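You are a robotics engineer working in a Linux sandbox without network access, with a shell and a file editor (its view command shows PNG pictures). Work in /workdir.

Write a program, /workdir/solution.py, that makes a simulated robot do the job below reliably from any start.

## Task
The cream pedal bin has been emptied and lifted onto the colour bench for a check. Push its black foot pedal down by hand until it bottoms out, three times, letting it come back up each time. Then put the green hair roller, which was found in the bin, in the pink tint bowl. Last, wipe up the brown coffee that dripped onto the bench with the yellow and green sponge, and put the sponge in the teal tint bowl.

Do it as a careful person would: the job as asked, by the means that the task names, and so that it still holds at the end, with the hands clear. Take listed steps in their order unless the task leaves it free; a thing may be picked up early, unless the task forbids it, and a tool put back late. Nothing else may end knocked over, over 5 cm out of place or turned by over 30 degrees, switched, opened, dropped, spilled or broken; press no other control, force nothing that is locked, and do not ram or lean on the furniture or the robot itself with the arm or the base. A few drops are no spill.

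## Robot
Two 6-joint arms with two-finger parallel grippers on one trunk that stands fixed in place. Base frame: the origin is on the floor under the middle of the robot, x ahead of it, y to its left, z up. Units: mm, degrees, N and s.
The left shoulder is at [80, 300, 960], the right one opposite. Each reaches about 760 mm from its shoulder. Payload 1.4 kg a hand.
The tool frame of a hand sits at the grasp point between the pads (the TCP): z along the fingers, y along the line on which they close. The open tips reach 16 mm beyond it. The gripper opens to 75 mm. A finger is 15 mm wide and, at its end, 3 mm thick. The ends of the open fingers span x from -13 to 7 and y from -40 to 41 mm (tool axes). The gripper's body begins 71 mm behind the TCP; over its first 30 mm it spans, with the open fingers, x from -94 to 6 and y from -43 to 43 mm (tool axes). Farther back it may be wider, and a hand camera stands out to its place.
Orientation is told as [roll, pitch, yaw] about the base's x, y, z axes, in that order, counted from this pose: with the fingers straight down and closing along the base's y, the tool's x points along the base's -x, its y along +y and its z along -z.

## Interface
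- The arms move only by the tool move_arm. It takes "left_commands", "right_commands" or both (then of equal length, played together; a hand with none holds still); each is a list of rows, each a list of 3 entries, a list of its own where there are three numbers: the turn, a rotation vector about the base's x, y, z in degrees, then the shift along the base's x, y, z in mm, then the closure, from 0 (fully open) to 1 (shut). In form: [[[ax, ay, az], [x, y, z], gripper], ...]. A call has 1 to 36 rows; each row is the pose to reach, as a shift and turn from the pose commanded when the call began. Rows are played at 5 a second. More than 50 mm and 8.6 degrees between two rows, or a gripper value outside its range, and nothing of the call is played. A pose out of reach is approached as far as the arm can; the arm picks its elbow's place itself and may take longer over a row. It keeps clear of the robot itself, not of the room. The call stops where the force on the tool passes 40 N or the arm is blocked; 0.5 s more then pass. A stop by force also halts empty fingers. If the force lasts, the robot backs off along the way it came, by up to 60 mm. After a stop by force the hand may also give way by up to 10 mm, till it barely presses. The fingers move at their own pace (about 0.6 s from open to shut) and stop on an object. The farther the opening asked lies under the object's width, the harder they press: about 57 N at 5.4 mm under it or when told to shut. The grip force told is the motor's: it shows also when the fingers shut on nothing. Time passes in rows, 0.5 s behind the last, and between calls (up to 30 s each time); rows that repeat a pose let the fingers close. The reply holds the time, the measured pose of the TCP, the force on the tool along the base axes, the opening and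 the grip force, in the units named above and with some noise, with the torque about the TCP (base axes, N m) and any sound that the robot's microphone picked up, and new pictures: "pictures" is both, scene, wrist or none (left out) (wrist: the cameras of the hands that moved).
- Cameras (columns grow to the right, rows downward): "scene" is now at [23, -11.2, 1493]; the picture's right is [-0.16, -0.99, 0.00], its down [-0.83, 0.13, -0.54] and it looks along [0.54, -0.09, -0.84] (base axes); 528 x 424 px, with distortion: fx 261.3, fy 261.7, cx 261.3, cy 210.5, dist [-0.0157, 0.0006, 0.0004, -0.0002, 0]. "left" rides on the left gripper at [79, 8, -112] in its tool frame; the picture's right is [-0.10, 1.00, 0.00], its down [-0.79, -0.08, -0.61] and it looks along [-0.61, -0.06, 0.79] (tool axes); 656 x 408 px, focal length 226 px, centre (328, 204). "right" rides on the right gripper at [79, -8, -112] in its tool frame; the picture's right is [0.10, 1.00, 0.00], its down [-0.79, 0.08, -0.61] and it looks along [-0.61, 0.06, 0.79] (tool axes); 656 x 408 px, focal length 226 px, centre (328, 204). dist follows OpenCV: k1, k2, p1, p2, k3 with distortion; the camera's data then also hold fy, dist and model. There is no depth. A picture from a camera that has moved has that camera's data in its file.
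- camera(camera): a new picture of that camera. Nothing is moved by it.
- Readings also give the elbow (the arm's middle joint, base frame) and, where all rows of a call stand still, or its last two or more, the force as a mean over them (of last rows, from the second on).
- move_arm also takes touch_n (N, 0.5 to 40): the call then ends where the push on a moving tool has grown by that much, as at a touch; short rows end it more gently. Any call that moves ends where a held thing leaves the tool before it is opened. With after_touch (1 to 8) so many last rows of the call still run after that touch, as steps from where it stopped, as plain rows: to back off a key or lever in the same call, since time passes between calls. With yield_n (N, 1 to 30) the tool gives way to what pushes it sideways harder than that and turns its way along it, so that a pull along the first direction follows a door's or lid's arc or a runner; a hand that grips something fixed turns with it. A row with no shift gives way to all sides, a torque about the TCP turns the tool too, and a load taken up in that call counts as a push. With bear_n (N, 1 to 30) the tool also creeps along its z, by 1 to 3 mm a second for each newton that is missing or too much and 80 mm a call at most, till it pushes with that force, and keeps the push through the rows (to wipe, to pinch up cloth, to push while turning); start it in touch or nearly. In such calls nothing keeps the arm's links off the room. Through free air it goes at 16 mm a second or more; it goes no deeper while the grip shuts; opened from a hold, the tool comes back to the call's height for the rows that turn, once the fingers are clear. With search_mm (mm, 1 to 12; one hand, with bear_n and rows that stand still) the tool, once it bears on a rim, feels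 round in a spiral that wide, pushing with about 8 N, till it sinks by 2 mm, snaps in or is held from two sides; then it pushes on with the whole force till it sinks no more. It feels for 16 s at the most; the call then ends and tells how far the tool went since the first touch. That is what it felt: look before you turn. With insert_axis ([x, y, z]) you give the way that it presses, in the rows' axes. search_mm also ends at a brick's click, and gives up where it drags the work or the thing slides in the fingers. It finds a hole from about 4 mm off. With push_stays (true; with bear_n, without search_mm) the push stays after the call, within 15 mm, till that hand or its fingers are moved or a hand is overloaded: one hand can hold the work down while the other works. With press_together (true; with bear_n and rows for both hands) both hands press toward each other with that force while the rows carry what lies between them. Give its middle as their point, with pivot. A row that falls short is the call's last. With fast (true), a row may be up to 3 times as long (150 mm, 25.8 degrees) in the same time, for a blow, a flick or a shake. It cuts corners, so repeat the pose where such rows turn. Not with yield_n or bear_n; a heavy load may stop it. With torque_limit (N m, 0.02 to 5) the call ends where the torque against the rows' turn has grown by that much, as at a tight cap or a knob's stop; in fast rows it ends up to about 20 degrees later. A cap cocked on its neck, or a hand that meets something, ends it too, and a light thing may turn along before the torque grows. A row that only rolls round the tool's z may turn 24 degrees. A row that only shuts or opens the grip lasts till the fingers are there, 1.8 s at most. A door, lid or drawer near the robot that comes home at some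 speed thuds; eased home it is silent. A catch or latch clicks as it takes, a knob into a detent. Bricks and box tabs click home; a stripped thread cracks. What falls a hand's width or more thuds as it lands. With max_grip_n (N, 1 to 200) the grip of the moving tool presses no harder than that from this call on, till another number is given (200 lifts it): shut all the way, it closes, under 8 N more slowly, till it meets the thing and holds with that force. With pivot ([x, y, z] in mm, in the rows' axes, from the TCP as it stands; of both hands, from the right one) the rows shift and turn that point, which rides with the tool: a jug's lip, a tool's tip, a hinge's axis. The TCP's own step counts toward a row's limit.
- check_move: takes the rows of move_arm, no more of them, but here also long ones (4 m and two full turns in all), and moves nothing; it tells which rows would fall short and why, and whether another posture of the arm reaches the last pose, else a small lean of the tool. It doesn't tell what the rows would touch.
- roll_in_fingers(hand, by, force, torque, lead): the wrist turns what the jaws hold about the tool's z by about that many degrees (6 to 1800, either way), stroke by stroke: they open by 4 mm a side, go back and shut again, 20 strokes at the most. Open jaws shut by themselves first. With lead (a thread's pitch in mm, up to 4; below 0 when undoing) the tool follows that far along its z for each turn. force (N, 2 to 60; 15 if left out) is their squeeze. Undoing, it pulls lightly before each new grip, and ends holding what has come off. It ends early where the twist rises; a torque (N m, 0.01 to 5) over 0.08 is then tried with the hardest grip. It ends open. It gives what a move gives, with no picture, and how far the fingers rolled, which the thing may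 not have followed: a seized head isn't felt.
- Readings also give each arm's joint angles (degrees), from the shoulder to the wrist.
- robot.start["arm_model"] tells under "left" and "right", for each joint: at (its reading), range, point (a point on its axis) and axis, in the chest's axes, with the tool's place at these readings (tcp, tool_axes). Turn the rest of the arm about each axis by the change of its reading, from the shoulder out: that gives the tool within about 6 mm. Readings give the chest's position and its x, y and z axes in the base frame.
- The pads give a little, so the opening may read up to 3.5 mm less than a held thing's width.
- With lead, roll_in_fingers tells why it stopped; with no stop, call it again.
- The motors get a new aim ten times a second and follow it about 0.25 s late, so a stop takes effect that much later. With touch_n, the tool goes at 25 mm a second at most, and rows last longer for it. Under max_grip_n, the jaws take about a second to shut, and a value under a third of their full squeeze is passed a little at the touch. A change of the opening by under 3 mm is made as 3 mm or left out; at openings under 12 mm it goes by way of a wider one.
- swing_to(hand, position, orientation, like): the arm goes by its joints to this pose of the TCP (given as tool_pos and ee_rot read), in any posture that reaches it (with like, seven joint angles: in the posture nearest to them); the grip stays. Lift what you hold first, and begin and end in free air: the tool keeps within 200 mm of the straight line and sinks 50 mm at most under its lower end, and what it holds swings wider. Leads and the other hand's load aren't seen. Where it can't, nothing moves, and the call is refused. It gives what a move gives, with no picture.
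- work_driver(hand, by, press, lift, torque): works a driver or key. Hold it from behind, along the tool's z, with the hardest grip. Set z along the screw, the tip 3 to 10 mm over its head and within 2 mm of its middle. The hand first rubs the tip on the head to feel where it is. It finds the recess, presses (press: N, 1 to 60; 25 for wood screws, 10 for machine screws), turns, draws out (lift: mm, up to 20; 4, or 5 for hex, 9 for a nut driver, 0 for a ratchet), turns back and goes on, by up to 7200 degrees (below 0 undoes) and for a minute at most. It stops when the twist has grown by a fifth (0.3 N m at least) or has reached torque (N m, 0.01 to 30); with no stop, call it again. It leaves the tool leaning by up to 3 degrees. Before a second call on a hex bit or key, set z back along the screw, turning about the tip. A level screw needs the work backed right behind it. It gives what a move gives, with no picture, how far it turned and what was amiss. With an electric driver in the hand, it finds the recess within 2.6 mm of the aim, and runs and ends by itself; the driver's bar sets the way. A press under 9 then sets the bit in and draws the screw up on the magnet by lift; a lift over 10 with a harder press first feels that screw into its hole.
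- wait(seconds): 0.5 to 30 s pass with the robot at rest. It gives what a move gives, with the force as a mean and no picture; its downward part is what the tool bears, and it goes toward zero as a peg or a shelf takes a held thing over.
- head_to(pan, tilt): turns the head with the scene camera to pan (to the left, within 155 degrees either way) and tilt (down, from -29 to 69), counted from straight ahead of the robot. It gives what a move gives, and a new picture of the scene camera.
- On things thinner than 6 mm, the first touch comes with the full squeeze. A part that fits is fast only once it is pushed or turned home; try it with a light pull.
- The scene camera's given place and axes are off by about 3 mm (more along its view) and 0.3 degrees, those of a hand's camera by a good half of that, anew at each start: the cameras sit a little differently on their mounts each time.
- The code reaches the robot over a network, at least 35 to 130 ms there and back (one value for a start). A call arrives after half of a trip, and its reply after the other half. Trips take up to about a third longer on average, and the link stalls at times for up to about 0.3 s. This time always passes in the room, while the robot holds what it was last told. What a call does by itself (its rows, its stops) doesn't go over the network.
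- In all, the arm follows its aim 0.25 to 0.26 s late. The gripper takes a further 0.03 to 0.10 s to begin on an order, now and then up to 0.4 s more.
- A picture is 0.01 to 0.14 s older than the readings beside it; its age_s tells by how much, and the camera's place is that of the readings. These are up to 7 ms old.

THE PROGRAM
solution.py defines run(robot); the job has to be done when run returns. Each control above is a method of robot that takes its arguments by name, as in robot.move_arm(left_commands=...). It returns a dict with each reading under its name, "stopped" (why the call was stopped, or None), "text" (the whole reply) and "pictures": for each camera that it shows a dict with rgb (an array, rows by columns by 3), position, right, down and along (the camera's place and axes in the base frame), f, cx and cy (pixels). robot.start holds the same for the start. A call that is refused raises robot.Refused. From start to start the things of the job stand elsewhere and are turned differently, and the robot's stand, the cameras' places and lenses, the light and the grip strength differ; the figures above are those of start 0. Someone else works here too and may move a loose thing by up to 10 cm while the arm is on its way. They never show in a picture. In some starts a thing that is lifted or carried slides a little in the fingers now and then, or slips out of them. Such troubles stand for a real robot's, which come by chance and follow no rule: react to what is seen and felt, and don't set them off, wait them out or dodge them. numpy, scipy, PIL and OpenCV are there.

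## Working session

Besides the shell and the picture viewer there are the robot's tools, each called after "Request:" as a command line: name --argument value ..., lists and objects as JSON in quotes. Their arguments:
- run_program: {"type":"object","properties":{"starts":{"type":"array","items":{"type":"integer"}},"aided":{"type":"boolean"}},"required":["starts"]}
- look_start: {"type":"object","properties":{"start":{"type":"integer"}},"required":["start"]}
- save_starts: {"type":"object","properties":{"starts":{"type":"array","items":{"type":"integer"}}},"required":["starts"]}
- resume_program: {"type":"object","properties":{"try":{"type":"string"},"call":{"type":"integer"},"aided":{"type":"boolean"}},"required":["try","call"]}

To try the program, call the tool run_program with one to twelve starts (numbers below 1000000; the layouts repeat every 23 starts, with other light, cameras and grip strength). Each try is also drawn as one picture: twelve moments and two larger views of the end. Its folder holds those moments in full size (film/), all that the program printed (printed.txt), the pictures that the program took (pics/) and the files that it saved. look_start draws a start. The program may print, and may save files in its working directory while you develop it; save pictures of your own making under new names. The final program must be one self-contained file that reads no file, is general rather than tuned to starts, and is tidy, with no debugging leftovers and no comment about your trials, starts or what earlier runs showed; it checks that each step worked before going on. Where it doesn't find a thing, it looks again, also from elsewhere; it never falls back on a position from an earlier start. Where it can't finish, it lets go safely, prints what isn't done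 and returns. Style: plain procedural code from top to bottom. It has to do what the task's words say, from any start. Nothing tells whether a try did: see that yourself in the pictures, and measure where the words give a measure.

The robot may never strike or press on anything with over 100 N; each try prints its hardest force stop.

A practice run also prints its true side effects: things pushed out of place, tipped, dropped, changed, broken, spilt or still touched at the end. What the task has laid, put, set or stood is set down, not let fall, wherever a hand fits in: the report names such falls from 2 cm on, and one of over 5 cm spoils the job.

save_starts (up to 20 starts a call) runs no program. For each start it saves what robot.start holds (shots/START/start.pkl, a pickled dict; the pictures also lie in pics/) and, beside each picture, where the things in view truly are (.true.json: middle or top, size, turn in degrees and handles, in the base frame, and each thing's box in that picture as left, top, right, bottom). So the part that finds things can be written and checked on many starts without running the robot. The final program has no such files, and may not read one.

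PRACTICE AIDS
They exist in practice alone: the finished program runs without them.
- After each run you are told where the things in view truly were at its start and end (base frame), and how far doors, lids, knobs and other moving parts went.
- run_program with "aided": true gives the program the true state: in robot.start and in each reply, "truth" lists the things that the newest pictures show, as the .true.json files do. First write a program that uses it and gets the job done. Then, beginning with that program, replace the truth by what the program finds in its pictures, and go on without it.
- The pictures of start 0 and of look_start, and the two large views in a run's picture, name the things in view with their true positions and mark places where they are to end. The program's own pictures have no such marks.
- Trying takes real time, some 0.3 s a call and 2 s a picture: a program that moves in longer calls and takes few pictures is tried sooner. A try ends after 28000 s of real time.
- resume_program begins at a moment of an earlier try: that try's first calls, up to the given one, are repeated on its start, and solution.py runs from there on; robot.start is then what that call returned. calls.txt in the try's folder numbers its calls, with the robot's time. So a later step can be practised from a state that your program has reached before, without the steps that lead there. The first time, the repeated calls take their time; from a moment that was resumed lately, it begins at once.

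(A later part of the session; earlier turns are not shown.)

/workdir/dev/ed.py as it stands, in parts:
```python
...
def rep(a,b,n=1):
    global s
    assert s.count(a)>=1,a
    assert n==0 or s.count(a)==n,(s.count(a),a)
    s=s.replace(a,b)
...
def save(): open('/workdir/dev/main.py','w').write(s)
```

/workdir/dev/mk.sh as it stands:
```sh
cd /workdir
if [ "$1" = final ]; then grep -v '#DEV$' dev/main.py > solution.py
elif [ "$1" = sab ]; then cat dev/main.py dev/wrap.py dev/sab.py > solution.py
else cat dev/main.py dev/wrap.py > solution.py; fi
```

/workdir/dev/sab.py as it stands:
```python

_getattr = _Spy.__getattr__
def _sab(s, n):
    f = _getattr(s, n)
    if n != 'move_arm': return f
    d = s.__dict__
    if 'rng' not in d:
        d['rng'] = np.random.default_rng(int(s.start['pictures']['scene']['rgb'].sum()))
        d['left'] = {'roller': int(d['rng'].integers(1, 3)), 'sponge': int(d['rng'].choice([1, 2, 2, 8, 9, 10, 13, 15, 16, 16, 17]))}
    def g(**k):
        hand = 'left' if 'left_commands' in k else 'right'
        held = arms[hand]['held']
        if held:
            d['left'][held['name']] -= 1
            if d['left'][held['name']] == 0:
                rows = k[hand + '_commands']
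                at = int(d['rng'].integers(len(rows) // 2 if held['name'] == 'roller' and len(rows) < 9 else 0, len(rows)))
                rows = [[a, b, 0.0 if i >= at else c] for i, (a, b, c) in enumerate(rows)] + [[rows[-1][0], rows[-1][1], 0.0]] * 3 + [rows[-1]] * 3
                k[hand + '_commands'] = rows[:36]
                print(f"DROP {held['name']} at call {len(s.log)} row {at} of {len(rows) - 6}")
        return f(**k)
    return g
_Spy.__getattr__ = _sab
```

```bash
cd /workdir && sed -n 420,820p dev/main.py
```

```text
    on_top = pale & (np.abs(spots[:, 0] - 530) < 130) & (np.abs(spots[:, 1]) < 560)
    bench = colours[on_top if on_top.sum() > 30 else colours.min(1) >= np.median(colours.min(1))]
    white = np.maximum(np.median(bench[bench.min(1) >= np.median(bench.min(1))], 0), 1)
    rgb = cv2.GaussianBlur((cam['rgb'] / white).astype(np.float32), (0, 0), 0.7)
    hue, sat, val = cv2.split(cv2.cvtColor(rgb, cv2.COLOR_RGB2HSV))
    chroma = sat * val
    hues = lambda low, high: (hue > low) & (hue < high)
    view = dict(cam, tone=rgb, known=np.ones(hue.shape, bool))
    view['green'] = hues(76, 164) & (val < 0.8) & ((chroma > 0.07) | (sat > 0.2) & (chroma > 0.025))
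    view['yellow'] = hues(38, 76) & (chroma > 0.16) & (sat > 0.24)
    view['teal'] = hues(164, 200) & ((chroma > 0.2) | (sat > 0.5) & (chroma > 0.07))
    view['pink'] = hues(310, 355) & (chroma > 0.17)
    dark = (val < 0.45) & (chroma < 0.12) & ~view['teal']
    for blob in blobs(cv2.morphologyEx(view['green'].astype(np.uint8), cv2.MORPH_OPEN, np.ones((3, 3)))):
        outline = cv2.convexHull(blob.astype(np.int32))
        if len(blob) > 0.55 * cv2.contourArea(outline):
            view['green'] |= dark & (cv2.fillConvexPoly(np.zeros(dark.shape, np.uint8), outline, 1) > 0)
    view['dark'] = dark & ~view['green']
    view['brown'] = hues(8, 46) & (sat > 0.3) & (chroma > 0.14) & (val < 0.85)
    view['bare'] = (val > 0.55) & (sat < 0.16)
    return view


def paint(cam, parts, pixels, soft, colours):
    """How much of each colour the convex parts, the farthest first, put on the pixels."""
    image = np.zeros((len(pixels), len(colours)), np.float32)
    for points, colour in sorted(parts, key=lambda part: -np.linalg.norm(part[0].mean(0) - cam['position'])):
        u = project(cam, points)
        hull = u[cv2.convexHull(u.astype(np.float32), returnPoints=False)[:, 0]]
        edge = np.roll(hull, -1, 0) - hull
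        normal = edge[:, ::-1] * [1, -1] / (np.linalg.norm(edge, axis=1, keepdims=True) + 1e-9)
        depth = (normal.astype(np.float32) @ pixels.T - (normal * hull).sum(1, keepdims=True).astype(np.float32)).max(0)
        cover = np.clip(0.5 - depth / (2 * soft), 0, 1)[:, None]
        image += cover * (np.array([c == colour for c in colours], np.float32) - image)
    return image


def match(view, draw, spread, blurs):
    """Finds the values for which draw(values) looks like the picture; also gives the overlap, 0 to 1."""
    x = np.zeros(len(spread))
    colours = sorted({c for _, c in draw(x) if c})
    seen = np.dstack([view[c] for c in colours]).astype(np.float32)
    others = np.any([view[c] for c in ('green', 'yellow', 'teal', 'pink') if c not in colours], 0)
    known = view['known'] & ~(cv2.dilate(others.astype(np.uint8), np.ones((3, 3))).astype(bool) & ~seen.any(2))
    for blur in blurs:
        u = project(view, np.vstack([p for p, c in draw(x * spread) if c]))
        low = np.clip(u.min(0) - 3 * blur - 3, 0, seen.shape[1::-1]).astype(int)
        high = np.clip(u.max(0) + 3 * blur + 4, 0, seen.shape[1::-1]).astype(int)
        if (high - low).min() < 6:
            return x * spread, 0.0
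        stride = int(max(1, blur // 2, np.sqrt(np.prod(high - low) / 5000)))
        window = np.s_[low[1]:high[1]:stride, low[0]:high[0]:stride]
        pixels = np.dstack(np.mgrid[window][::-1]).reshape(-1, 2).astype(np.float32)
        target, weight = cv2.blur(seen, (stride | 1, stride | 1)).reshape(seen.shape)[window], known[window][..., None]
        model = lambda v: paint(view, draw(v * spread), pixels, stride, colours).reshape(target.shape)
        gain = 8 * stride / np.sqrt((high - low).sum())
        soften = lambda image: cv2.GaussianBlur(image, (0, 0), blur / stride)
        misfit = lambda v: np.r_[gain * soften((model(v) - target) * weight).ravel(), v]
        slope = lambda v: (np.array([misfit(v + 0.02 * e) for e in np.eye(len(v))]) - misfit(v)).T / 0.02
        x = least_squares(misfit, x, slope, max_nfev=14, xtol=1e-3, ftol=1e-3).x
    drawn = model(x)
    near = weight * cv2.dilate((drawn.max(2) > 0.5).astype(np.uint8), np.ones((7, 7)))[..., None]
    return x * spread, float((np.minimum(drawn, target) * near).sum() / ((np.maximum(drawn, target) * near).sum() + 5))


def fit(view, thing, leeway, yaw_leeway, blurs):
    """The thing's best place in a picture, and the overlap there."""
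    draw = lambda x: [(placed(points, thing['at'] + x[:2], thing['yaw'] + x[2]), colour)
                      for points, colour in SHAPES[thing['shape']]['parts']]
    x, overlap = match(view, draw, np.array([leeway, leeway, yaw_leeway], float), blurs)
    return dict(thing, at=thing['at'] + x[:2], yaw=thing['yaw'] + x[2]), overlap


def blobs(mask):
    """Pixel lists of the connected parts of a mask."""
    count, labels, stats, _ = cv2.connectedComponentsWithStats(mask.astype(np.uint8))
    return [np.argwhere(labels == k)[:, ::-1] for k in range(1, count) if stats[k, 4] >= 12]


def on_bench(point):
    return 300 < point[0] < 900 and abs(point[1]) < 700


def find(view, name):
    """Looks for the roller, the sponge or a bowl anywhere in a picture."""
    shapes = [shape for shape in SHAPES if shape.startswith(name)]
    colours = [colour for _, colour in SHAPES[name]['parts']]       # the first must show: green alone is no sponge
    mask = np.any([view[colour] for colour in colours], 0) & view['known']
    best, best_overlap = None, 0.68
    for blob in blobs(cv2.morphologyEx(mask.astype(np.uint8), cv2.MORPH_CLOSE, np.ones((3, 3)))):
        at = back_project(view, blob.mean(0), BENCH + SHAPES[name]['solids'][0][4] / 2)[0]
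        outline = project(view, placed(all_points(SHAPES[name]['parts']), at, 0))
        size = len(blob) / cv2.contourArea(cv2.convexHull(outline.astype(np.float32)))
        if not on_bench(at) or not 0.3 < size < 2.5 or view[colours[0]][blob[:, 1], blob[:, 0]].mean() < 0.08:
            continue
        for shape in shapes:
            guesses = [dict(shape=shape, at=at[:2], yaw=yaw) for yaw in SHAPES[shape]['yaws']]
            guess = max((fit(view, guess, 20, 10, [2]) for guess in guesses), key=lambda found: found[1])[0]
            thing, overlap = fit(view, guess, 20, 20, [1])
            overlap -= 0.02 * (shape != name)
            if overlap > best_overlap:
                best, best_overlap = thing, overlap
    if best is None and name.endswith('bowl') and name in world:        # little shows of a bowl that is filled
        thing, overlap = fit(view, world[name], 10, 10, [2, 1])
        best = thing if overlap > 0.55 else None
    return best


def find_bin(view):
    """Finds the bin by its black pedal, base ring and lid rim against the light wall and bench."""
    dark = cv2.GaussianBlur(view['dark'].astype(np.float32), (0, 0), 1.5)
    arc = lambda radius, z: [BIN_MIDDLE - radius * level(a) + z * UP for a in (-60, -45, -30, 30, 45, 60)]
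    marks = [(arc(125, 11), 1.0), (arc(126, BIN_HEIGHT - 3), 1.0), (arc(122, 60) + arc(122, 290), -1.0),
             (arc(160, 0), -1.0), ([[x, y, PEDAL_TOP] for x in (-12, 12) for y in (-28, 0, 28)], 1.0)]
    places = level_grid(np.arange(370., 750, 6), np.arange(-400., 400, 6), 0).reshape(-1, 1, 3)
    yaws = range(-45, 46, 15)
    scores = np.array([sum(sign * sample(view, dark, places + placed(np.array(points), (0, 0), yaw)).mean(1)
                           for points, sign in marks) for yaw in yaws])
    turn, place = np.unravel_index(scores.argmax(), scores.shape)
    thing, overlap = fit(view, dict(shape='bin', at=places[place, 0, :2], yaw=yaws[turn]), 10, 10, [2, 1])
    return thing if scores.max() > 1.2 and overlap > 0.55 else None


def find_coffee(view):
    """Bench points of the brown patch that lies on bare bench."""
    grid = level_grid(np.arange(330., 760, 3), np.arange(-600., 600, 3), BENCH)
    brown, bare = sample(view, view['brown'], grid), sample(view, view['bare'], grid)
    best, best_score = None, 0.5
    for blob in blobs(brown):
        patch = np.zeros(brown.shape, np.uint8)
        patch[blob[:, 1], blob[:, 0]] = 1
        around = cv2.dilate(patch, np.ones((15, 15))) > cv2.dilate(patch, np.ones((7, 7)))
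        size = 3 * np.ptp(blob, axis=0)
        score = bare[around].mean()
        if 25 < size.min() and size.max() < 140 and blob[:, 1].max() < len(grid) - 1 and score > best_score:
            best, best_score = grid[blob[:, 1], blob[:, 0]], score
    return best


def scene_view(robot):
    """A new picture of the scene camera, with the arms masked out."""
    view = read_picture(robot.camera(camera='scene')['pictures']['scene'])
    mask = np.zeros(view['known'].shape, np.uint8)
    for hand in SIDE:
        middles, radii = arm_balls(hand, joints_now(hand), opening_now(hand))
        depths = (middles - view['position']) @ view['along']
        for pixel, radius, depth in zip(project(view, middles), radii, depths):
            if depth > 100:
                cv2.circle(mask, tuple(int(k) for k in pixel), int((radius + 8) * view['f'] / depth), 1, -1)
    view['known'] = mask == 0
    return view


def hand_view(robot, hand):
    """A new picture of a hand's camera, with the camera's place corrected and the hand masked out."""
    cam, turn = robot.camera(camera=hand)['pictures'][hand], arms[hand]['turn']
    p, R = tool_pose(hand)
    view = read_picture(dict(cam, position=p + turn @ (cam['position'] - read_pose(hand)[0]),
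                             **{axis: turn @ cam[axis] for axis in ('right', 'down', 'along')}))
    finger = np.array([[x, opening_now(hand) / 2 + y, z]
                       for z, back, thick in ((FINGER_TIP, -8, 3), (-52, -82, 25), (-72, -88, 25))
                       for x in (back, 7) for y in (0, thick)])
    body = np.array(list(product((-94, 6), (-52, 52), (-58, -105))))
    mask = np.zeros(view['known'].shape, np.uint8)
    for part in (finger, finger * [1, -1, 1], body):
        cv2.fillConvexPoly(mask, cv2.convexHull(project(view, p + part @ R.T).astype(np.int32)), 1)
    black = (view['dark'] & (view['tone'].max(2) < 0.29)).astype(np.uint8)      # without the shadows seen close up
    return dict(view, known=cv2.dilate(mask, np.ones((11, 11))) == 0,
                dark=cv2.morphologyEx(black, cv2.MORPH_CLOSE, np.ones((5, 5))) > 0)


def survey(robot, needed):
    """With both arms out of the way, finds the things anew; turns the head till the needed ones are seen."""
    for hand in SIDE:
        park(robot, hand)
    seen = {}
    for pan, tilt in ((0, 50), (-22, 56), (22, 56), (0, 66)):
        if latest['head'] != (pan, tilt):
            latest['reply'], latest['head'] = robot.head_to(pan=pan, tilt=tilt), (pan, tilt)
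        view = latest['survey'] = scene_view(robot)
        if latest['coffee'] is None:
            latest['coffee'] = find_coffee(view)
        for name in ('bin', 'pink bowl', 'teal bowl', 'sponge', 'roller'):
            thing = seen.get(name) or (find_bin(view) if name == 'bin' else find(view, name))
            if thing:
                seen[name] = thing
            if thing and name == 'sponge':
                view = dict(view, green=view['green'] & ~silhouette(view, thing, 3))
        if all(name in seen or name == 'coffee' and latest['coffee'] is not None for name in needed):
            break
    world.update(seen)
    for name in ('sponge', 'roller'):
        if name not in seen:
            world.pop(name, None)
    missing = [name for name in needed if name not in seen and (name != 'coffee' or latest['coffee'] is None)]
    if missing:
        print('not found:', ', '.join(missing))
    return not missing


def silhouette(view, thing, margin):
    """Mask of the pixels that a thing covers."""
    points = placed(all_points(SHAPES[thing['shape']]['parts']), thing['at'], thing['yaw'])
    mask = np.zeros(view['known'].shape, np.uint8)
    cv2.fillConvexPoly(mask, cv2.convexHull(np.rint(project(view, points)).astype(np.int32)), 1)
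    return cv2.dilate(mask, np.ones((margin, margin))) > 0


def undisturbed(robot, hand):
    """Whether the things around the hand still stand as in the last survey, as far as they can be seen."""
    now, before = scene_view(robot), latest['survey']
    coloured = lambda view: view['green'] | view['yellow'] | view['teal'] | view['pink']
    outline = project(now, placed(rings((260, 0)), tool_pose(hand)[0], 0))
    around = cv2.fillConvexPoly(np.zeros(now['known'].shape, np.uint8), outline.astype(np.int32), 1)
    changed = (coloured(now) & before['bare'] | now['bare'] & coloured(before)) & now['known']
    print('   changed', cv2.erode(around * changed, np.ones((2, 2))).sum()) #DEV
    if cv2.erode(around * changed, np.ones((2, 2))).sum() > 15 * 2 ** latest['alarms']:
        print('something near the hand has been moved')
        latest['alarms'] += 1
        return False
    return True


def greyed(view):
    """Mask of the dim pixels without colour, as which the sponge's green face shows at a grazing angle."""
    return ~(view['green'] | view['yellow']) & (view['tone'].max(2) < 0.6)


def sight(robot, hand, name, first=True):
    """Learns the error of the hand's readings from a thing in its camera. False if the thing is not where it was."""
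    view, thing, arm, p = hand_view(robot, hand), world[name], arms[hand], tool_pose(hand)[0]
    if name == 'sponge' and not first:
        view['known'] &= ~(silhouette(view, thing, 3) & greyed(view))
    turned = lambda x: Rot.from_rotvec(x[3:6], degrees=True).as_matrix()
    draw = lambda x: [(p + (placed(points, thing['at'], thing['yaw'] + x[6]) - p - x[:3]) @ turned(x), colour)
                      for points, colour in SHAPES[thing['shape']]['parts']]
    lean = {'roller': 1.0, 'sponge': 3.0}.get(name, 2.0)       # a small thing tells little about the hand's lean
    spread = [8, 8, 8] + [lean] * 3 if first else [5, 5, 2.5] + [lean / 4] * 3
    x, overlap = match(view, draw, np.array(spread + [{'sponge': 0.1, 'bin': 1.0}.get(name, 3.0)]), [12, 5, 1.5])
    shift, turn = arm['shift'] + x[:3], turned(x) @ arm['turn']
    print(f'   sight {name} overlap {overlap:.2f} shift {shift.round(1)} turn {Rot.from_matrix(turn).as_rotvec(degrees=True).round(1)} dyaw {x[6]:.1f}') #DEV
    error = max(np.hypot(*shift[:2]) / 34, abs(shift[2]) / 48, np.degrees(Rot.from_matrix(turn).magnitude()) / 11)
    if overlap < (0.65 if name == 'bin' else 0.78) or error > 1 + 0.15 * min(arm['doubts'], 3):
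        print(f'the {name} is not where it was')
        arm['doubts'] += 1          # if that goes on after new looks, the hand is farther off than is usual
        return False
    arm.update(shift=shift, turn=turn)
    return True


def home_in(robot, hand, name, p, R, within):
    """Moves and looks in turn till the hand is truly at a pose near the thing."""
    for _ in range(3):
        if not (reach(robot, hand, p, R, 10.0, within - 1) and sight(robot, hand, name, first=False)):
            return False
        if miss_size(tool_pose(hand)[0] - p, R) < within:
            break
    return True


# ---------------------------------------------------------------- the pedal

def plan_press():
    """The hand, the tool pose on the pedal's top and its tilt that keep best clear of the other things."""
    bin_, obstacles = world['bin'], solids()
    best = None
    for hand, aside, swing, tilt, roll in product(SIDE, (0, -14, 14), (0, -15, 15, -30, 30), (30, 35, 40, 45),
                                                  (0, -30, 30, -60, 60, -85, 85)):
        cost = 0.2 * tilt + 0.1 * abs(aside) + 0.05 * abs(swing) + 0.02 * abs(roll)
        if best and 22 - cost <= best[0]:
            continue
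        tip = placed(np.array([4, aside, PEDAL_TOP]), bin_['at'], bin_['yaw'])
        R = orient(bearing(hand, tip) + swing, tilt, roll=roll)
        p = tip - FINGER_TIP * R[:, 2]
        poses = [joints_for(hand, p + dz * UP, R) for dz in (-PEDAL_STROKE - 4, 0, 40)]
        if min(spare_reach(q) for q in poses) < 20:
            continue
        low = obstacles.copy()
        low[low[:, 7] == PEDAL_TOP, 7] = 0
        gap = min(clearance(hand, q, 0, low, free_tips=True) for q in poses)
        if best is None or min(gap, 22) - cost > best[0]:
            best = min(gap, 22) - cost, gap, hand, p, R
            dev = aside, swing, tilt, roll #DEV
    print('   press plan', best[1], best[2], dev) #DEV
    return best[2:] if best and best[1] > 0 else None


def sponge_under_pedal():
    """Whether the sponge reaches under the pedal, where it would keep the pedal from bottoming out."""
    if 'sponge' not in world or 'bin' not in world:
        return False
    sponge_, half = world['sponge'], SHAPES[world['sponge']['shape']]['width'] / 2
    foot = level_grid(np.linspace(-45, 45, 19), np.linspace(-half, half, 13), 0).reshape(-1, 3)
    obstacles = solids()
    gaps = distances(placed(foot, sponge_['at'], sponge_['yaw']), obstacles[obstacles[:, 7] == PEDAL_TOP])
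    print('   pedal gap', gaps.min().round(1)) #DEV
    return gaps.min() < 0


def lid_is_open(robot):
    """Whether the bin's dark inside shows."""
    view = scene_view(robot)
    mouth = rings((20, BIN_HEIGHT), (50, BIN_HEIGHT), (80, BIN_HEIGHT)) + BIN_MIDDLE
    return sample(view, view['dark'], placed(mouth, world['bin']['at'], world['bin']['yaw'])).mean() > 0.5


def push_to_bottom(robot, hand, p, R, first_force):
    """Pushes down harder and harder till the pedal goes no farther. Gives the force that moved it, or None."""
    height, needed, clicked = p[2], None, False
    for force in [5.0, *np.arange(first_force, 40, 3.0)]:
        q = joints_within_reach(hand, np.r_[p[:2], height], R)
        went_on = move(robot, hand, [q + arms[hand]['trim'] + give(hand, q, -force * UP)], 10.0, rest=1)
        clicked = clicked or 'click' in latest['heard']
        before, height = height, tool_pose(hand)[0][2]
        print(f'   push {force} {(tool_pose(hand)[0] - p).round()} {latest["reply"][hand + "_ft_force"]} {latest["heard"]}', [t['now'] for t in latest['reply'].get('truth') or [] if t['name'] == 'pedal']) #DEV
        if not went_on:
            return (needed or force) if clicked else None
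        if needed and (before - height < 8.5 or force > needed + 5):
            break
        if needed is None and (clicked or p[2] - height > PEDAL_STROKE + 10):
            needed = force
    return needed if clicked or lid_is_open(robot) else None


def let_pedal_up(robot, hand, p, R):
    """Takes the load off, lifts the fingers slowly and waits till the lid is down again."""
    move(robot, hand, [joints_within_reach(hand, np.r_[p[:2], tool_pose(hand)[0][2]], R)], 14.0)
    reach(robot, hand, p - 16 * UP, R, 2.0)
    reach(robot, hand, p + 8 * UP, R, 0.8)
    reach(robot, hand, p + 25 * UP, R, 8.0)
    for _ in range(4):
        if not lid_is_open(robot):
            return True
        latest['reply'] = robot.wait(seconds=1.5)
    return False


def press_pedal(robot):
    for _ in range(3):
        if not (survey(robot, ['bin']) and sponge_under_pedal()):
            break
        move_aside(robot, 'sponge')
    presses, force = 0, 8.0
    for _ in range(4):
        plan = survey(robot, ['bin']) and plan_press()
        if not plan:
            continue
        hand, p, R = plan
        aloof = np.r_[(p - 45 * level(world['bin']['yaw']))[:2], HOVER]
        if not (travel(robot, hand, aloof, R, FULL_OPENING) and undisturbed(robot, hand) and sight(robot, hand, 'bin')):
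            continue
        move(robot, hand, [arms[hand]['aim']], rest=3, opening=0.0, max_grip_n=20)
        if not (home_in(robot, hand, 'bin', p + 25 * UP, R, 7.0) and undisturbed(robot, hand)):
            continue
        while presses < 3:
            reach(robot, hand, p + 14 * UP, R, 8.0, within=5.0)
            needed = push_to_bottom(robot, hand, p, R, force)
            came_up = let_pedal_up(robot, hand, p, R)
            presses += needed is not None
            if needed is None or not came_up:
                break
            force = max(8.0, needed - 6)
        reach(robot, hand, aloof, R, 15.0)
        if presses == 3:
            return came_up or not lid_is_open(robot)
    return False


# ---------------------------------------------------------------- taking and setting down

def way_out(R):
    """The step along the pads' faces that raises the tool by 1 mm."""
    way = UP - R[2, 1] * R[:, 1]
    return way / way[2]


def plan_grip(name, hands, tilts, best_tilt):
    """A grip across the thing's width that is in reach and keeps clear of the other things."""
    thing, obstacles = world[name], solids(but=[name])
    shape = SHAPES[thing['shape']]
    upright = len(shape['yaws']) == 1
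    slides = (0, -8, 8, -16, 16) if name == 'sponge' else (0,)
    best = None
    for hand in hands:
        headings = bearing(hand, thing['at']) + np.arange(-75, 76, 15) if upright else thing['yaw'] + np.array([0, 180])
        for heading, tilt, lean, slide in product(headings, tilts, (0,) if upright else (0, -5, 5, -10, 10), slides):
            swing = abs((heading - bearing(hand, thing['at']) + 180) % 360 - 180)
            cost = 0.3 * abs(tilt - best_tilt) + 0.4 * abs(lean) + 0.35 * abs(slide) + 0.03 * swing
            if best and 18 - cost <= best['score']:
                continue
            R = orient(heading, tilt, lean)
            p = (np.r_[thing['at'], BENCH + shape['grip_height'] - 4] + slide * level(heading)
                 + (4 + 0.3 * abs(lean)) * way_out(R))
            poses = [joints_for(hand, at, R) for at in (p, p + 30 * way_out(R), np.r_[p[:2], HOVER])]
            spare = min(spare_reach(q) for q in poses)
            if spare < 8:
                continue
            gap = min(clearance(hand, q, FULL_OPENING, obstacles) for q in poses)
            score = min(gap, 18) - cost - 0.2 * max(0, 30 - spare)
            if best is None or score > best['score']:
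                best = dict(score=score, gap=gap, hand=hand, p=p, R=R, heading=heading, tilt=tilt)
```

```bash
cd /workdir && sed -n 820,1201p dev/main.py
```

```text
                best = dict(score=score, gap=gap, hand=hand, p=p, R=R, heading=heading, tilt=tilt)
                best['dev'] = lean, slide #DEV
    print('   grip plan', best and {k: v for k, v in best.items() if k != 'R'}) #DEV
    return best


def holding(hand):
    """Whether the fingers still press on what they took."""
    held = arms[hand]['held']
    if held and latest['reply'][hand + '_grasp_force'] < 3.0:
        print(f"the {held['name']} is not in the fingers")
        arms[hand]['held'] = None
    return arms[hand]['held'] is not None


def sits_well(robot, hand):
    """Looks at how the held thing sits in the fingers and notes a slide. False if it hangs askew."""
    view, held = hand_view(robot, hand), arms[hand]['held']
    p, R = tool_pose(hand)
    draw = lambda slid: [(p + points @ R.T, colour) for points, colour in held_parts(held, slid)]
    slid, overlap = match(view, draw, np.array([2.0, 2.0, 2.0]), [10, 3])
    print(f"   sits {overlap:.2f} slid {slid.round(1)} middle {held['middle'].round(1)} tilt {held['tilt']:.0f} grip {opening_now(hand)} {latest['reply'][hand + '_grasp_force']}") #DEV
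    if (overlap < 0.6 or held['name'] == 'sponge' and abs(slid[2]) > 12) and latest['regrips'] < 3:
        print(f"the {held['name']} hangs askew")
        latest['regrips'] += 1
        return False
    held['middle'] = held['middle'] + [slid[0], 0, slid[1]]
    return True


def carrying_pose(hand, middle, heading, extra_tilt=0.0):
    """The tool pose that brings the middle of the held thing to a point, level or with its far end raised."""
    R = orient(heading, arms[hand]['held']['tilt'] + extra_tilt)
    return middle - R @ arms[hand]['held']['middle'], R


def clinging(robot, hand):
    """The side (-1 or 1) of the finger at whose tip the sponge has caught; 0 if both are free."""
    view = hand_view(robot, hand)
    p, R = tool_pose(hand)
    tips = project(view, p + np.array([[0, side * opening_now(hand) / 2, FINGER_TIP] for side in (-1, 1)]) @ R.T)
    red, green, blue = cv2.split(view['tone'])
    foam = view['green'] | view['yellow'] | greyed(view) & ~view['teal'] & (green > red + 0.05) & (green > blue - 0.01)
    for blob in blobs(cv2.morphologyEx(foam.astype(np.uint8), cv2.MORPH_OPEN, np.ones((15, 15)))):
        gaps = np.linalg.norm(blob - tips[:, None], axis=2).min(1)
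        if len(blob) > 2500: print('   foam', len(blob), gaps.round()) #DEV
        if len(blob) > 7000 and gaps.min() < 42:        # near the camera, and at a tip
            return (-1, 1)[gaps.argmin()]
    return 0


def let_go(robot, hand, opening=FULL_OPENING):
    """Opens the fingers and lifts them away; a finger that takes the sponge along goes back and steps aside."""
    arms[hand]['held'] = None
    move(robot, hand, [arms[hand]['aim']], rest=4, opening=opening)
    p, R = tool_pose(hand)
    for aside in (4, 6, 8, 0):
        rise(robot, hand, p[2] + 30, 6.0)
        rise(robot, hand, HOVER + 20)
        side = clinging(robot, hand)
        if not side or not aside:
            break
        print('the sponge clings to a finger')
        reach(robot, hand, p + 4 * UP, R, 7.0)
        reach(robot, hand, p + 4 * UP + side * aside * R[:, 1], R, 2.0)


def straddle(robot, name, grip):
    """Lowers the open fingers around the thing. Gives how far they stand off the planned grip; None if too far."""
    hand, p, R = grip['hand'], grip['p'], grip['R']
    for within in (None, 3.5, 2.5):
        if not (reach(robot, hand, p, R, 6.0, within) and sight(robot, hand, name, first=False)):
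            return None
        miss = tool_pose(hand)[0] - p
        print('   miss', (miss @ orient(grip['heading'], 0) * [-1, 1, -1]).round(1)) #DEV
        if abs(miss @ R[:, 1]) > 6 + (60 - SHAPES[world[name]['shape']]['width']) / 4:
            return None
        if np.linalg.norm(miss) < 5 and miss[2] < 2.5:
            break
    return miss if np.linalg.norm(miss) < 11 and miss[2] < 6 else None


def take(robot, name, grip):
    """Goes down on the thing, correcting by the hand's camera, grips it and lifts it."""
    hand, p, R, thing = grip['hand'], grip['p'], grip['R'], world[name]
    shape = SHAPES[thing['shape']]
    above = p + (BENCH + shape['height'] + 24 - p[2]) * way_out(R)
    if not (travel(robot, hand, np.r_[(p - 25 * level(grip['heading']))[:2], HOVER], R, FULL_OPENING)
            and undisturbed(robot, hand) and sight(robot, hand, name)
            and home_in(robot, hand, name, above, R, 5.5) and undisturbed(robot, hand)):
        return False
    miss = straddle(robot, name, grip)
    if miss is None:
        let_go(robot, hand)
        return False
    middle = np.r_[thing['at'], BENCH + shape['height'] / 2]
    turn = Rot.from_euler('z', -grip['heading'], degrees=True).as_matrix()
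    parts = [((placed(points, thing['at'], thing['yaw']) - middle) @ turn.T, colour)
             for points, colour in shape['parts']]
    move(robot, hand, [arms[hand]['aim']], rest=8, opening=shape['pinch'], max_grip_n=shape['squeeze'])
    arms[hand]['held'] = dict(name=name, shape=shape, parts=parts, tilt=grip['tilt'],
                              middle=(middle - p - miss) @ R * [1, 0, 1])
    if name == 'sponge' and sponge_under_pedal() and holding(hand):
        away = np.r_[thing['at'] - world['bin']['at'], 0]
        reach(robot, hand, tool_pose(hand)[0] + 40 * away / np.linalg.norm(away), R, 6.0)
    del world[name]
    if holding(hand):
        rise(robot, hand, p[2] + BOWL_HEIGHT + 18)
    if not holding(hand):
        let_go(robot, hand)
    elif not sits_well(robot, hand):
        set_on_bench(robot, hand)
    return holding(hand)


def set_on_bench(robot, hand):
    """Sets the held thing down on a bare spot from which it is easy to take again."""
    held, view, obstacles = arms[hand]['held'], latest['survey'], solids()
    taker, half = CARRIER[held['name']], held['shape']['height'] / 2
    best = None
    for spot in level_grid(np.arange(380., 620, 15), np.arange(-400., 460, 20), BENCH).reshape(-1, 3):
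        bare = sample(view, view['bare'], placed(rings((30, 0), (60, 0), (80, 0)), spot, 0)).mean()
        for swing in (0, -30, 30, -60, 60) if bare > 0.75 else ():
            heading = bearing(taker, spot) + swing
            p, R = carrying_pose(hand, spot + half * UP, heading)
            poses = joints_for(hand, p, R), joints_for(hand, p + 75 * UP, R), joints_for(taker, p, orient(heading, 40))
            if min(spare_reach(q) for q in poses) < 20:
                continue
            score = (min(clearance(hand, poses[0], FULL_OPENING, obstacles), 35) + 150 * bare
                     - 0.1 * abs(swing) - 0.04 * np.linalg.norm(p - tool_pose(hand)[0]))
            if best is None or score > best[0]:
                best = score, p, R
    if best:
        _, p, R = best
        rise(robot, hand, p[2] + BOWL_HEIGHT + 18)
        travel(robot, hand, p + (BOWL_HEIGHT + 18) * UP, R)
    if holding(hand):
        p, R = tool_pose(hand)
        p[2] = max(p[2] + BENCH - held_points(hand, p, R)[:, 2].min(), BENCH + 20)
        if reach(robot, hand, p + 14 * UP, R, 10.0, 6.0):
            reach(robot, hand, p - 2 * UP, R, 4.0)
    let_go(robot, hand)


def move_aside(robot, name, least_gap=-np.inf):
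    """Moves a thing to a better spot, if either hand has a grip with that much room. False if none has."""
    grip = plan_grip(name, SIDE, range(10, 46, 5), 30)
    if grip is None or grip['gap'] < least_gap:
        return False
    if take(robot, name, grip):
        set_on_bench(robot, grip['hand'])
    return True


def fetch(robot, name, tilts, best_tilt):
    """Takes the thing with the hand that is to carry it; one that lies awkwardly is only moved to a better spot."""
    grip = plan_grip(name, [CARRIER[name]], tilts, best_tilt)
    if grip is None:
        move_aside(robot, name)
        return False
    return not (grip['gap'] < 5 and move_aside(robot, name, grip['gap'] + 3)) and take(robot, name, grip)


def bowl_pose(hand, name, heading, short, above_rim=None):
    """The least tilted tool pose in reach at which the held thing rests in the bowl, or is that far above its rim."""
    middle = np.r_[world[name]['at'], BENCH]
    for extra_tilt in range(0, 41, 2):
        p, R = carrying_pose(hand, middle - short * level(heading), heading, extra_tilt)
        points = held_points(hand, p, R) - middle
        floor = np.interp(np.hypot(*points.T[:2]), *BOWL_INSIDE) if above_rim is None else BOWL_HEIGHT + above_rim
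        camera = p + R @ BODY_BALLS[-1, :3] - middle
        p = p + max((floor - points[:, 2]).max(), BODY_BALLS[-1, 3] + 10 - camera[2]) * UP
        if spare_reach(joints_for(hand, p, R)) > 8:
            return p, R, extra_tilt
    return None


def plan_bowl(hand, name):
    """The heading, and how far short of the bowl's middle, that suit best to set the held thing in."""
    obstacles, rim = solids(but=[name]), placed(rings((BOWL_RADIUS, BOWL_HEIGHT)), world[name]['at'], 0)
    best = None
    for swing, short in product((0, -10, 10, -20, 20, -35, 35), (-4, 0, 4, 8, 14, 22)):
        heading = bearing(hand, world[name]['at']) + swing
        poses = [bowl_pose(hand, name, heading, short, above_rim) for above_rim in (None, 24)]
        if None in poses:
            continue
        p, R, extra_tilt = poses[0]
        gap = min(min(clearance(hand, joints_for(hand, *pose[:2]), FULL_OPENING, obstacles) for pose in poses),
                  np.linalg.norm(rim - p - R @ BODY_BALLS[-1, :3], axis=1).min() - 26)
        score = min(gap, 15) - 0.5 * (p[2] - BENCH) - 0.1 * extra_tilt - 0.06 * abs(swing) - 0.5 * abs(short)
        if best is None or score > best[0]:
            best = score, heading, short
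            dev = swing, short, extra_tilt, poses[1][2], round(gap), p.round() #DEV
    print('   bowl plan', best and dev) #DEV
    return best and best[1:]


def find_again(robot, hand, name):
    """Carries the held thing out of the way and looks for a bowl that has been moved."""
    x, y = world[name]['at']
    spot = np.array([max(x - 150, 480), y + 180 * SIDE[hand], BENCH + 110])
    travel(robot, hand, *carrying_pose(hand, spot, bearing(hand, spot)))
    world[name] = find(scene_view(robot), name) or world[name]


def put_in_bowl(robot, hand, name):
    """Carries the held thing over the bowl, centres it by the hand's camera, lowers it and lets go."""
    for _ in range(3):
        plan = holding(hand) and sits_well(robot, hand) and plan_bowl(hand, name)
        if not plan:
            break
        p, R, _ = bowl_pose(hand, name, *plan, above_rim=24)
        stand_off = 50 if arms[hand]['held']['name'] == 'sponge' else 0     # the sponge would hide the bowl
        if not (travel(robot, hand, p - stand_off * level(plan[0]) + 6 * UP, R) and holding(hand)):
            continue
        if not sight(robot, hand, name):
            find_again(robot, hand, name)
            continue
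        plan = plan_bowl(hand, name)
        if not plan:
            break
        over, low = bowl_pose(hand, name, *plan, above_rim=24)[:2], bowl_pose(hand, name, *plan)[:2]
        if not (home_in(robot, hand, name, *over, 9.0) and holding(hand)):
            continue
        if reach(robot, hand, low[0] + 20 * UP, low[1], 7.0, 4.5) and reach(robot, hand, *low, 4.0) and holding(hand):
            let_go(robot, hand, min(arms[hand]['held']['shape']['width'] + 20, FULL_OPENING))
    if holding(hand):
        set_on_bench(robot, hand)


def lies_in(name, bowl_name):
    """Whether the last survey shows the thing inside the bowl's rim."""
    view = latest['survey']
    rim = project(view, placed(rings((BOWL_RADIUS + 2, BOWL_HEIGHT)), world[bowl_name]['at'], 0))
    inside = cv2.fillConvexPoly(np.zeros(view['known'].shape, np.uint8), np.rint(rim).astype(np.int32), 1)
    for blob in blobs(np.any([view[colour] for _, colour in SHAPES[name]['parts']], 0)):
        share = inside[blob[:, 1], blob[:, 0]]
        if share.sum(): print('   lies_in', name, share.mean(), share.sum() / inside.sum()) #DEV
        if share.mean() > 0.75 and share.sum() / inside.sum() > (0.2 if name == 'sponge' else 0.04):
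            return True
    return False


# ---------------------------------------------------------------- the roller

def roller_to_bowl(robot):
    for _ in range(7):
        if survey(robot, ['pink bowl']) and lies_in('roller', 'pink bowl'):
            return True
        if ('roller' in world or survey(robot, ['roller'])) and 'pink bowl' in world:
            if fetch(robot, 'roller', range(15, 56, 5), 30):
                put_in_bowl(robot, CARRIER['roller'], 'pink bowl')
    return survey(robot, ['pink bowl']) and lies_in('roller', 'pink bowl')


# ---------------------------------------------------------------- the coffee

def stains(view, coffee):
    """The bench points around the patch that still look brown; None if the patch is partly hidden."""
    middle = coffee.mean(0)
    radius = np.linalg.norm(coffee - middle, axis=1).max() + 20
    grid = level_grid(*(np.arange(k - radius - 20, k + radius + 20, 3) for k in middle[:2]), BENCH)
    distance, visible = np.linalg.norm(grid - middle, axis=2), sample(view, view['known'], grid)
    if not visible[distance < radius - 15].all():
        return None
    tone = sample(view, view['tone'], grid)
    bench = visible & (sample(view, view['bare'] | view['brown'], grid) | (distance < radius - 15))
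    brownness = np.where(bench, 1 - tone[..., 2] / (tone[..., 0] + 0.01), 0)
    brownness = np.where(bench, brownness - np.median(brownness[bench & (distance > radius - 10)]), 0)
    brownness = cv2.GaussianBlur(brownness, (0, 0), 1.5)
    overexposed = np.percentile(sample(view, view['rgb'], grid)[bench][:, 0], 80) > 252    # shade then looks warm
    print('   brownness', brownness[distance < radius].max().round(3), visible[distance < radius].mean(), overexposed) #DEV
    return grid[(brownness > (0.07 if overexposed else 0.035)) & (distance < radius)]


def coffee_left(robot, hand, coffee):
    """Moves the sponge aside and gives what is left of the coffee; all of it, if that can't be seen."""
    for aside in (90, 140):
        spot = coffee.mean(0) + [-20, np.ptp(coffee, axis=0).max() / 2 + aside, 60]
        travel(robot, hand, *carrying_pose(hand, spot, bearing(hand, spot)))
        left = stains(scene_view(robot), coffee) if holding(hand) else coffee
        if left is not None:
            return left
    return coffee


def wipe(robot, hand, coffee):
    """Presses the sponge on the bench and strokes it to and fro over the points, lane by lane. False if cut short."""
    obstacles, half = solids(), arms[hand]['held']['shape']['height'] / 2
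    best = None
    for swing in (0, -15, 15, -30, 30, -45, 45, -60, 60):
        heading = bearing(hand, coffee.mean(0)) + swing
        ahead, aside = level(heading), level(heading + 90)
        near, far = (coffee @ ahead).min(), (coffee @ ahead).max()
        spread = max((far - near) / 2 - 24, 8)
        lanes = (near + far) / 2 + np.array([0, 0, -1, -1, 1, 1]) * spread
        ends = (coffee @ aside).max() + 14, (coffee @ aside).min() - 14
        corners = [lane * ahead + ends[(k + end) % 2] * aside + (BENCH + half) * UP
                   for k, lane in enumerate(lanes) for end in (0, 1)]
        poses = [carrying_pose(hand, corner, heading) for corner in corners]
        qs = [joints_for(hand, p, R) for p, R in poses]
        gap = min(clearance(hand, q, opening_now(hand), obstacles) for q in qs)
        score = min(gap, 30) - 0.1 * abs(swing) - max(0, 20 - min(spare_reach(q) for q in qs))
        if best is None or score > best[0]:
            best = score, [p for p, _ in poses], poses[0][1]
            dev = swing, round(gap), (far - near).round(), np.ptp(ends).round() #DEV
    print('   wipe plan', dev) #DEV
    _, points, R = best
    if not (travel(robot, hand, points[0] + 45 * UP, R) and reach(robot, hand, points[0] + 8 * UP, R, 10.0)):
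        return False
    q = joints_within_reach(hand, points[0], R)
    if not (move(robot, hand, [q + give(hand, q, -4.0 * UP)], 6.0, rest=1) and holding(hand)):
        return False
    height = tool_pose(hand)[0][2]
    print('   wipe height', height - points[0][2]) #DEV
    goals = []
    for start, end in zip(points, points[1:]):
        way = end - start
        if np.linalg.norm(way) > 1:
            force = WIPE_FORCE * (0.5 * way / np.linalg.norm(way) - UP)
            for point in np.linspace(start, end, 3):
                q = joints_within_reach(hand, np.r_[point[:2], height], R)
                goals.append(q + give(hand, q, force))
    if not move(robot, hand, goals, 14.0):
        return False
    reach(robot, hand, np.r_[points[-1][:2], height + 45], R)
    return True


def wipe_and_put_away(robot):
    """Whether the bench is clean, and whether the sponge lies in the teal bowl."""
    survey(robot, ['coffee', 'teal bowl', 'sponge'])
    hand, coffee = CARRIER['sponge'], latest['coffee']
    left, rounds, put_away = coffee, 0, False
    for attempt in range(7):
        if ('sponge' in world or survey(robot, ['sponge'])) and fetch(robot, 'sponge', (30, 35, 40, 45), 40):
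            stops = 0
            while left is not None and len(left) and rounds < 6 and stops < 4 and holding(hand):
                if not wipe(robot, hand, left):
                    stops += 1
                    continue
                rounds, stops = rounds + 1, 0
                if rounds > 1 and holding(hand):
                    left = coffee_left(robot, hand, coffee)
            take_anew = stops == 4 and attempt < 4          # the wiping keeps being cut short with this grip
            if holding(hand) and 'teal bowl' in world and not take_anew:
                put_in_bowl(robot, hand, 'teal bowl')
            elif holding(hand):
                set_on_bench(robot, hand)
        put_away = survey(robot, ['teal bowl']) and lies_in('sponge', 'teal bowl')
        if put_away:
            break
    left = None if coffee is None else stains(latest['survey'], coffee)
    return left is not None and not len(left), put_away


# ---------------------------------------------------------------- the job

def run(robot):
    for table in (world, arms, latest):
        table.clear()
    latest.update(reply=robot.start, head=None, coffee=None, regrips=0, alarms=0)
    for hand in SIDE:
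        arms[hand] = dict(shift=np.zeros(3), turn=np.eye(3), doubts=0, trim=np.zeros(6),
                          closure=0.0, held=None, parked=False)
        arms[hand]['aim'] = joints_now(hand)
    done = dict.fromkeys(['press the pedal three times', 'put the roller in the pink bowl',
                          'wipe up the coffee', 'put the sponge in the teal bowl'], False)
    try:
        done['press the pedal three times'] = press_pedal(robot)
        done['put the roller in the pink bowl'] = roller_to_bowl(robot)
        done['wipe up the coffee'], done['put the sponge in the teal bowl'] = wipe_and_put_away(robot)
        if done['put the roller in the pink bowl']:         # it has to be there still at the end
            done['put the roller in the pink bowl'] = roller_to_bowl(robot)
    except robot.Refused as refusal:
        print('a call was refused:', refusal)
    for hand in SIDE:
        if holding(hand):
            set_on_bench(robot, hand)
        park(robot, hand)
    for step, finished in done.items():
        print('done:' if finished else 'NOT DONE:', step)
```

```bash
cd /workdir && cat dev/wrap.py; cat dev/ed.py; cat dev/lg.py; cat dev/pics.py
```

```text
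import pickle as _pk, time as _tm, builtins as _bi
_run = run
_out = []
def print(*a):
    t = ' '.join(str(x) for x in a).replace('np.float64', ''); _out.append(t)
    if not t.startswith(' ') and not t.startswith('done'): _bi.print(t[:110])
class _Spy:
    def __init__(s, r): s.r = r; s.start = r.start; s.Refused = r.Refused; s.log = [('start', {}, r.start, {}, {})]; s.truth = {}
    def __getattr__(s, n):
        def f(**k):
            r = getattr(s.r, n)(**k)
            s.log.append((n, k, r, {a: dict(b) for a, b in world.items()}, _pk.loads(_pk.dumps(arms))))
            for t in r.get('truth') or []:
                if t['name'] in ('sponge', 'hair roller', 'tint bowl'):
                    key = t['name'] if t['name'] != 'tint bowl' else 'pink' if t['centre'][1] < -50 else 'teal' if t['centre'][1] < 360 and abs(t['yaw'] + 90) > 1 else None
                    c = ([int(v) for v in t['centre']], t.get('tilt'))
                    if key and s.truth.get(key) != c: print('      T', len(s.log) - 1, r.get('time'), key, *c)
                    s.truth[key] = c
            if 'heard' in r['text'] and n != 'camera': print('      call', len(s.log) - 1, r.get('time'), [l for l in r['text'].splitlines() if l.startswith('heard')])
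            return r
        return f
def run(robot):
    s = _Spy(robot); t = _tm.process_time(); _out.clear()
    try: _run(s)
    finally:
        _pk.dump(s.log, open('log.pkl', 'wb')); print(' cpu', round(_tm.process_time() - t)); open('dev.txt', 'w').write('\n'.join(_out) + '\n')
s=open('/workdir/dev/main.py').read()
def rep(a,b,n=1):
    global s
    assert s.count(a)>=1,a
    assert n==0 or s.count(a)==n,(s.count(a),a)
    s=s.replace(a,b)
def cut(a,b,new):
    global s
    i=s.index(a); j=s.index(b,i)
    s=s[:i]+new+s[j:]
def save(): open('/workdir/dev/main.py','w').write(s)
import pickle,sys,numpy as np,cv2
sys.path.insert(0,'/workdir/dev')
import main as M
from main import *
from lay import layout
np.set_printoptions(precision=1,suppress=True,linewidth=200)
class Fake:
    def __init__(s,r): s.r=r
    def camera(s,camera): return s.r
def load(run): return pickle.load(open(f'/workdir/runs/{run}/log.pkl','rb'))
def state(L,i):
    j=max(k for k in range(i+1) if 'left_tool_pos' in L[k][2])
    M.latest['reply']=L[j][2]; M.world.clear(); M.world.update(L[i][3]); M.arms.clear(); M.arms.update(L[i][4])
def view_at(L,i):
    state(L,i); cam=L[i][1]['camera']
    return M.scene_view(Fake(L[i][2])) if cam=='scene' else M.hand_view(Fake(L[i][2]),cam)
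def cams(L,which): return [i for i,e in enumerate(L) if e[0]=='camera' and e[1]['camera'] in which]
def parts_of(thing,view=None,x=None):
    d=[(placed(p,thing['at'],thing['yaw']),c) for p,c in M.SHAPES[thing['shape']]['parts']]
    if x is None or not len(x): return d
    t=view['tcp']; T=Rot.from_rotvec(x[3:6],degrees=True).as_matrix()
    return [(t+(p-t-x[:3])@T,c) for p,c in d]
def show(view,parts,K=1,label=None,tint=True):
    im=view['rgb'][:,:,::-1].copy()
    im[~view['known']]=(im[~view['known']]*.6+[60,0,0]).astype(np.uint8)
    for c,col in (('green',(0,255,0)),('yellow',(0,255,255)),('teal',(255,255,0)),('pink',(255,0,255)),('dark',(255,160,80)),('black',(255,160,80))):
        if tint and any(k==c for _,k in parts): m=view[c]&view['known']; im[m]=(im[m]*.65+np.array(col)*.35).astype(np.uint8)
    im=cv2.resize(im,None,fx=K,fy=K,interpolation=cv2.INTER_CUBIC)
    for P,c in parts:
        h=cv2.convexHull((((project(view,P)+.5)*K-.5).clip(-5000,5000)*8).astype(np.int32))
        cv2.polylines(im,[h],True,(0,0,255),1,cv2.LINE_AA,3)
    if label: cv2.putText(im,str(label),(3,18),0,.6,(0,255,255),2)
    return im
def sheet(ims,cols,name='z'):
    ims=list(ims)
    while len(ims)%cols: ims.append(ims[0]*0)
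    cv2.imwrite(f'/workdir/dev/{name}.png',np.vstack([np.hstack(ims[i:i+cols]) for i in range(0,len(ims),cols)]))
import cv2,numpy as np,sys
run=sys.argv[1]; ims=[]
for n in sys.argv[2:]:
    im=cv2.imread(f'/workdir/runs/{run}/pics/{n}.png')
    if 'scene' in n: im=cv2.resize(im[110:314,200:528],None,fx=2,fy=2,interpolation=cv2.INTER_CUBIC)
    im=cv2.resize(im,(492,306),interpolation=cv2.INTER_AREA); cv2.putText(im,n,(3,18),0,.6,(0,255,255),2); ims.append(im)
while len(ims)%3: ims.append(ims[0]*0)
cv2.imwrite('/workdir/dev/z.png',np.vstack([np.hstack(ims[i:i+3]) for i in range(0,len(ims),3)]))
```

```bash
cd /workdir && python - <<'EOF'
import sys; sys.path.insert(0,'dev')
from ed import *
rep("gaps.min() < 42:","gaps.min() < 35:")
save()
EOF
grep -n "gaps.min() < 35" dev/main.py; sh dev/mk.sh; python -m py_compile solution.py && echo ok
```

```text
866:        if len(blob) > 7000 and gaps.min() < 35:        # near the camera, and at a tip
ok
```

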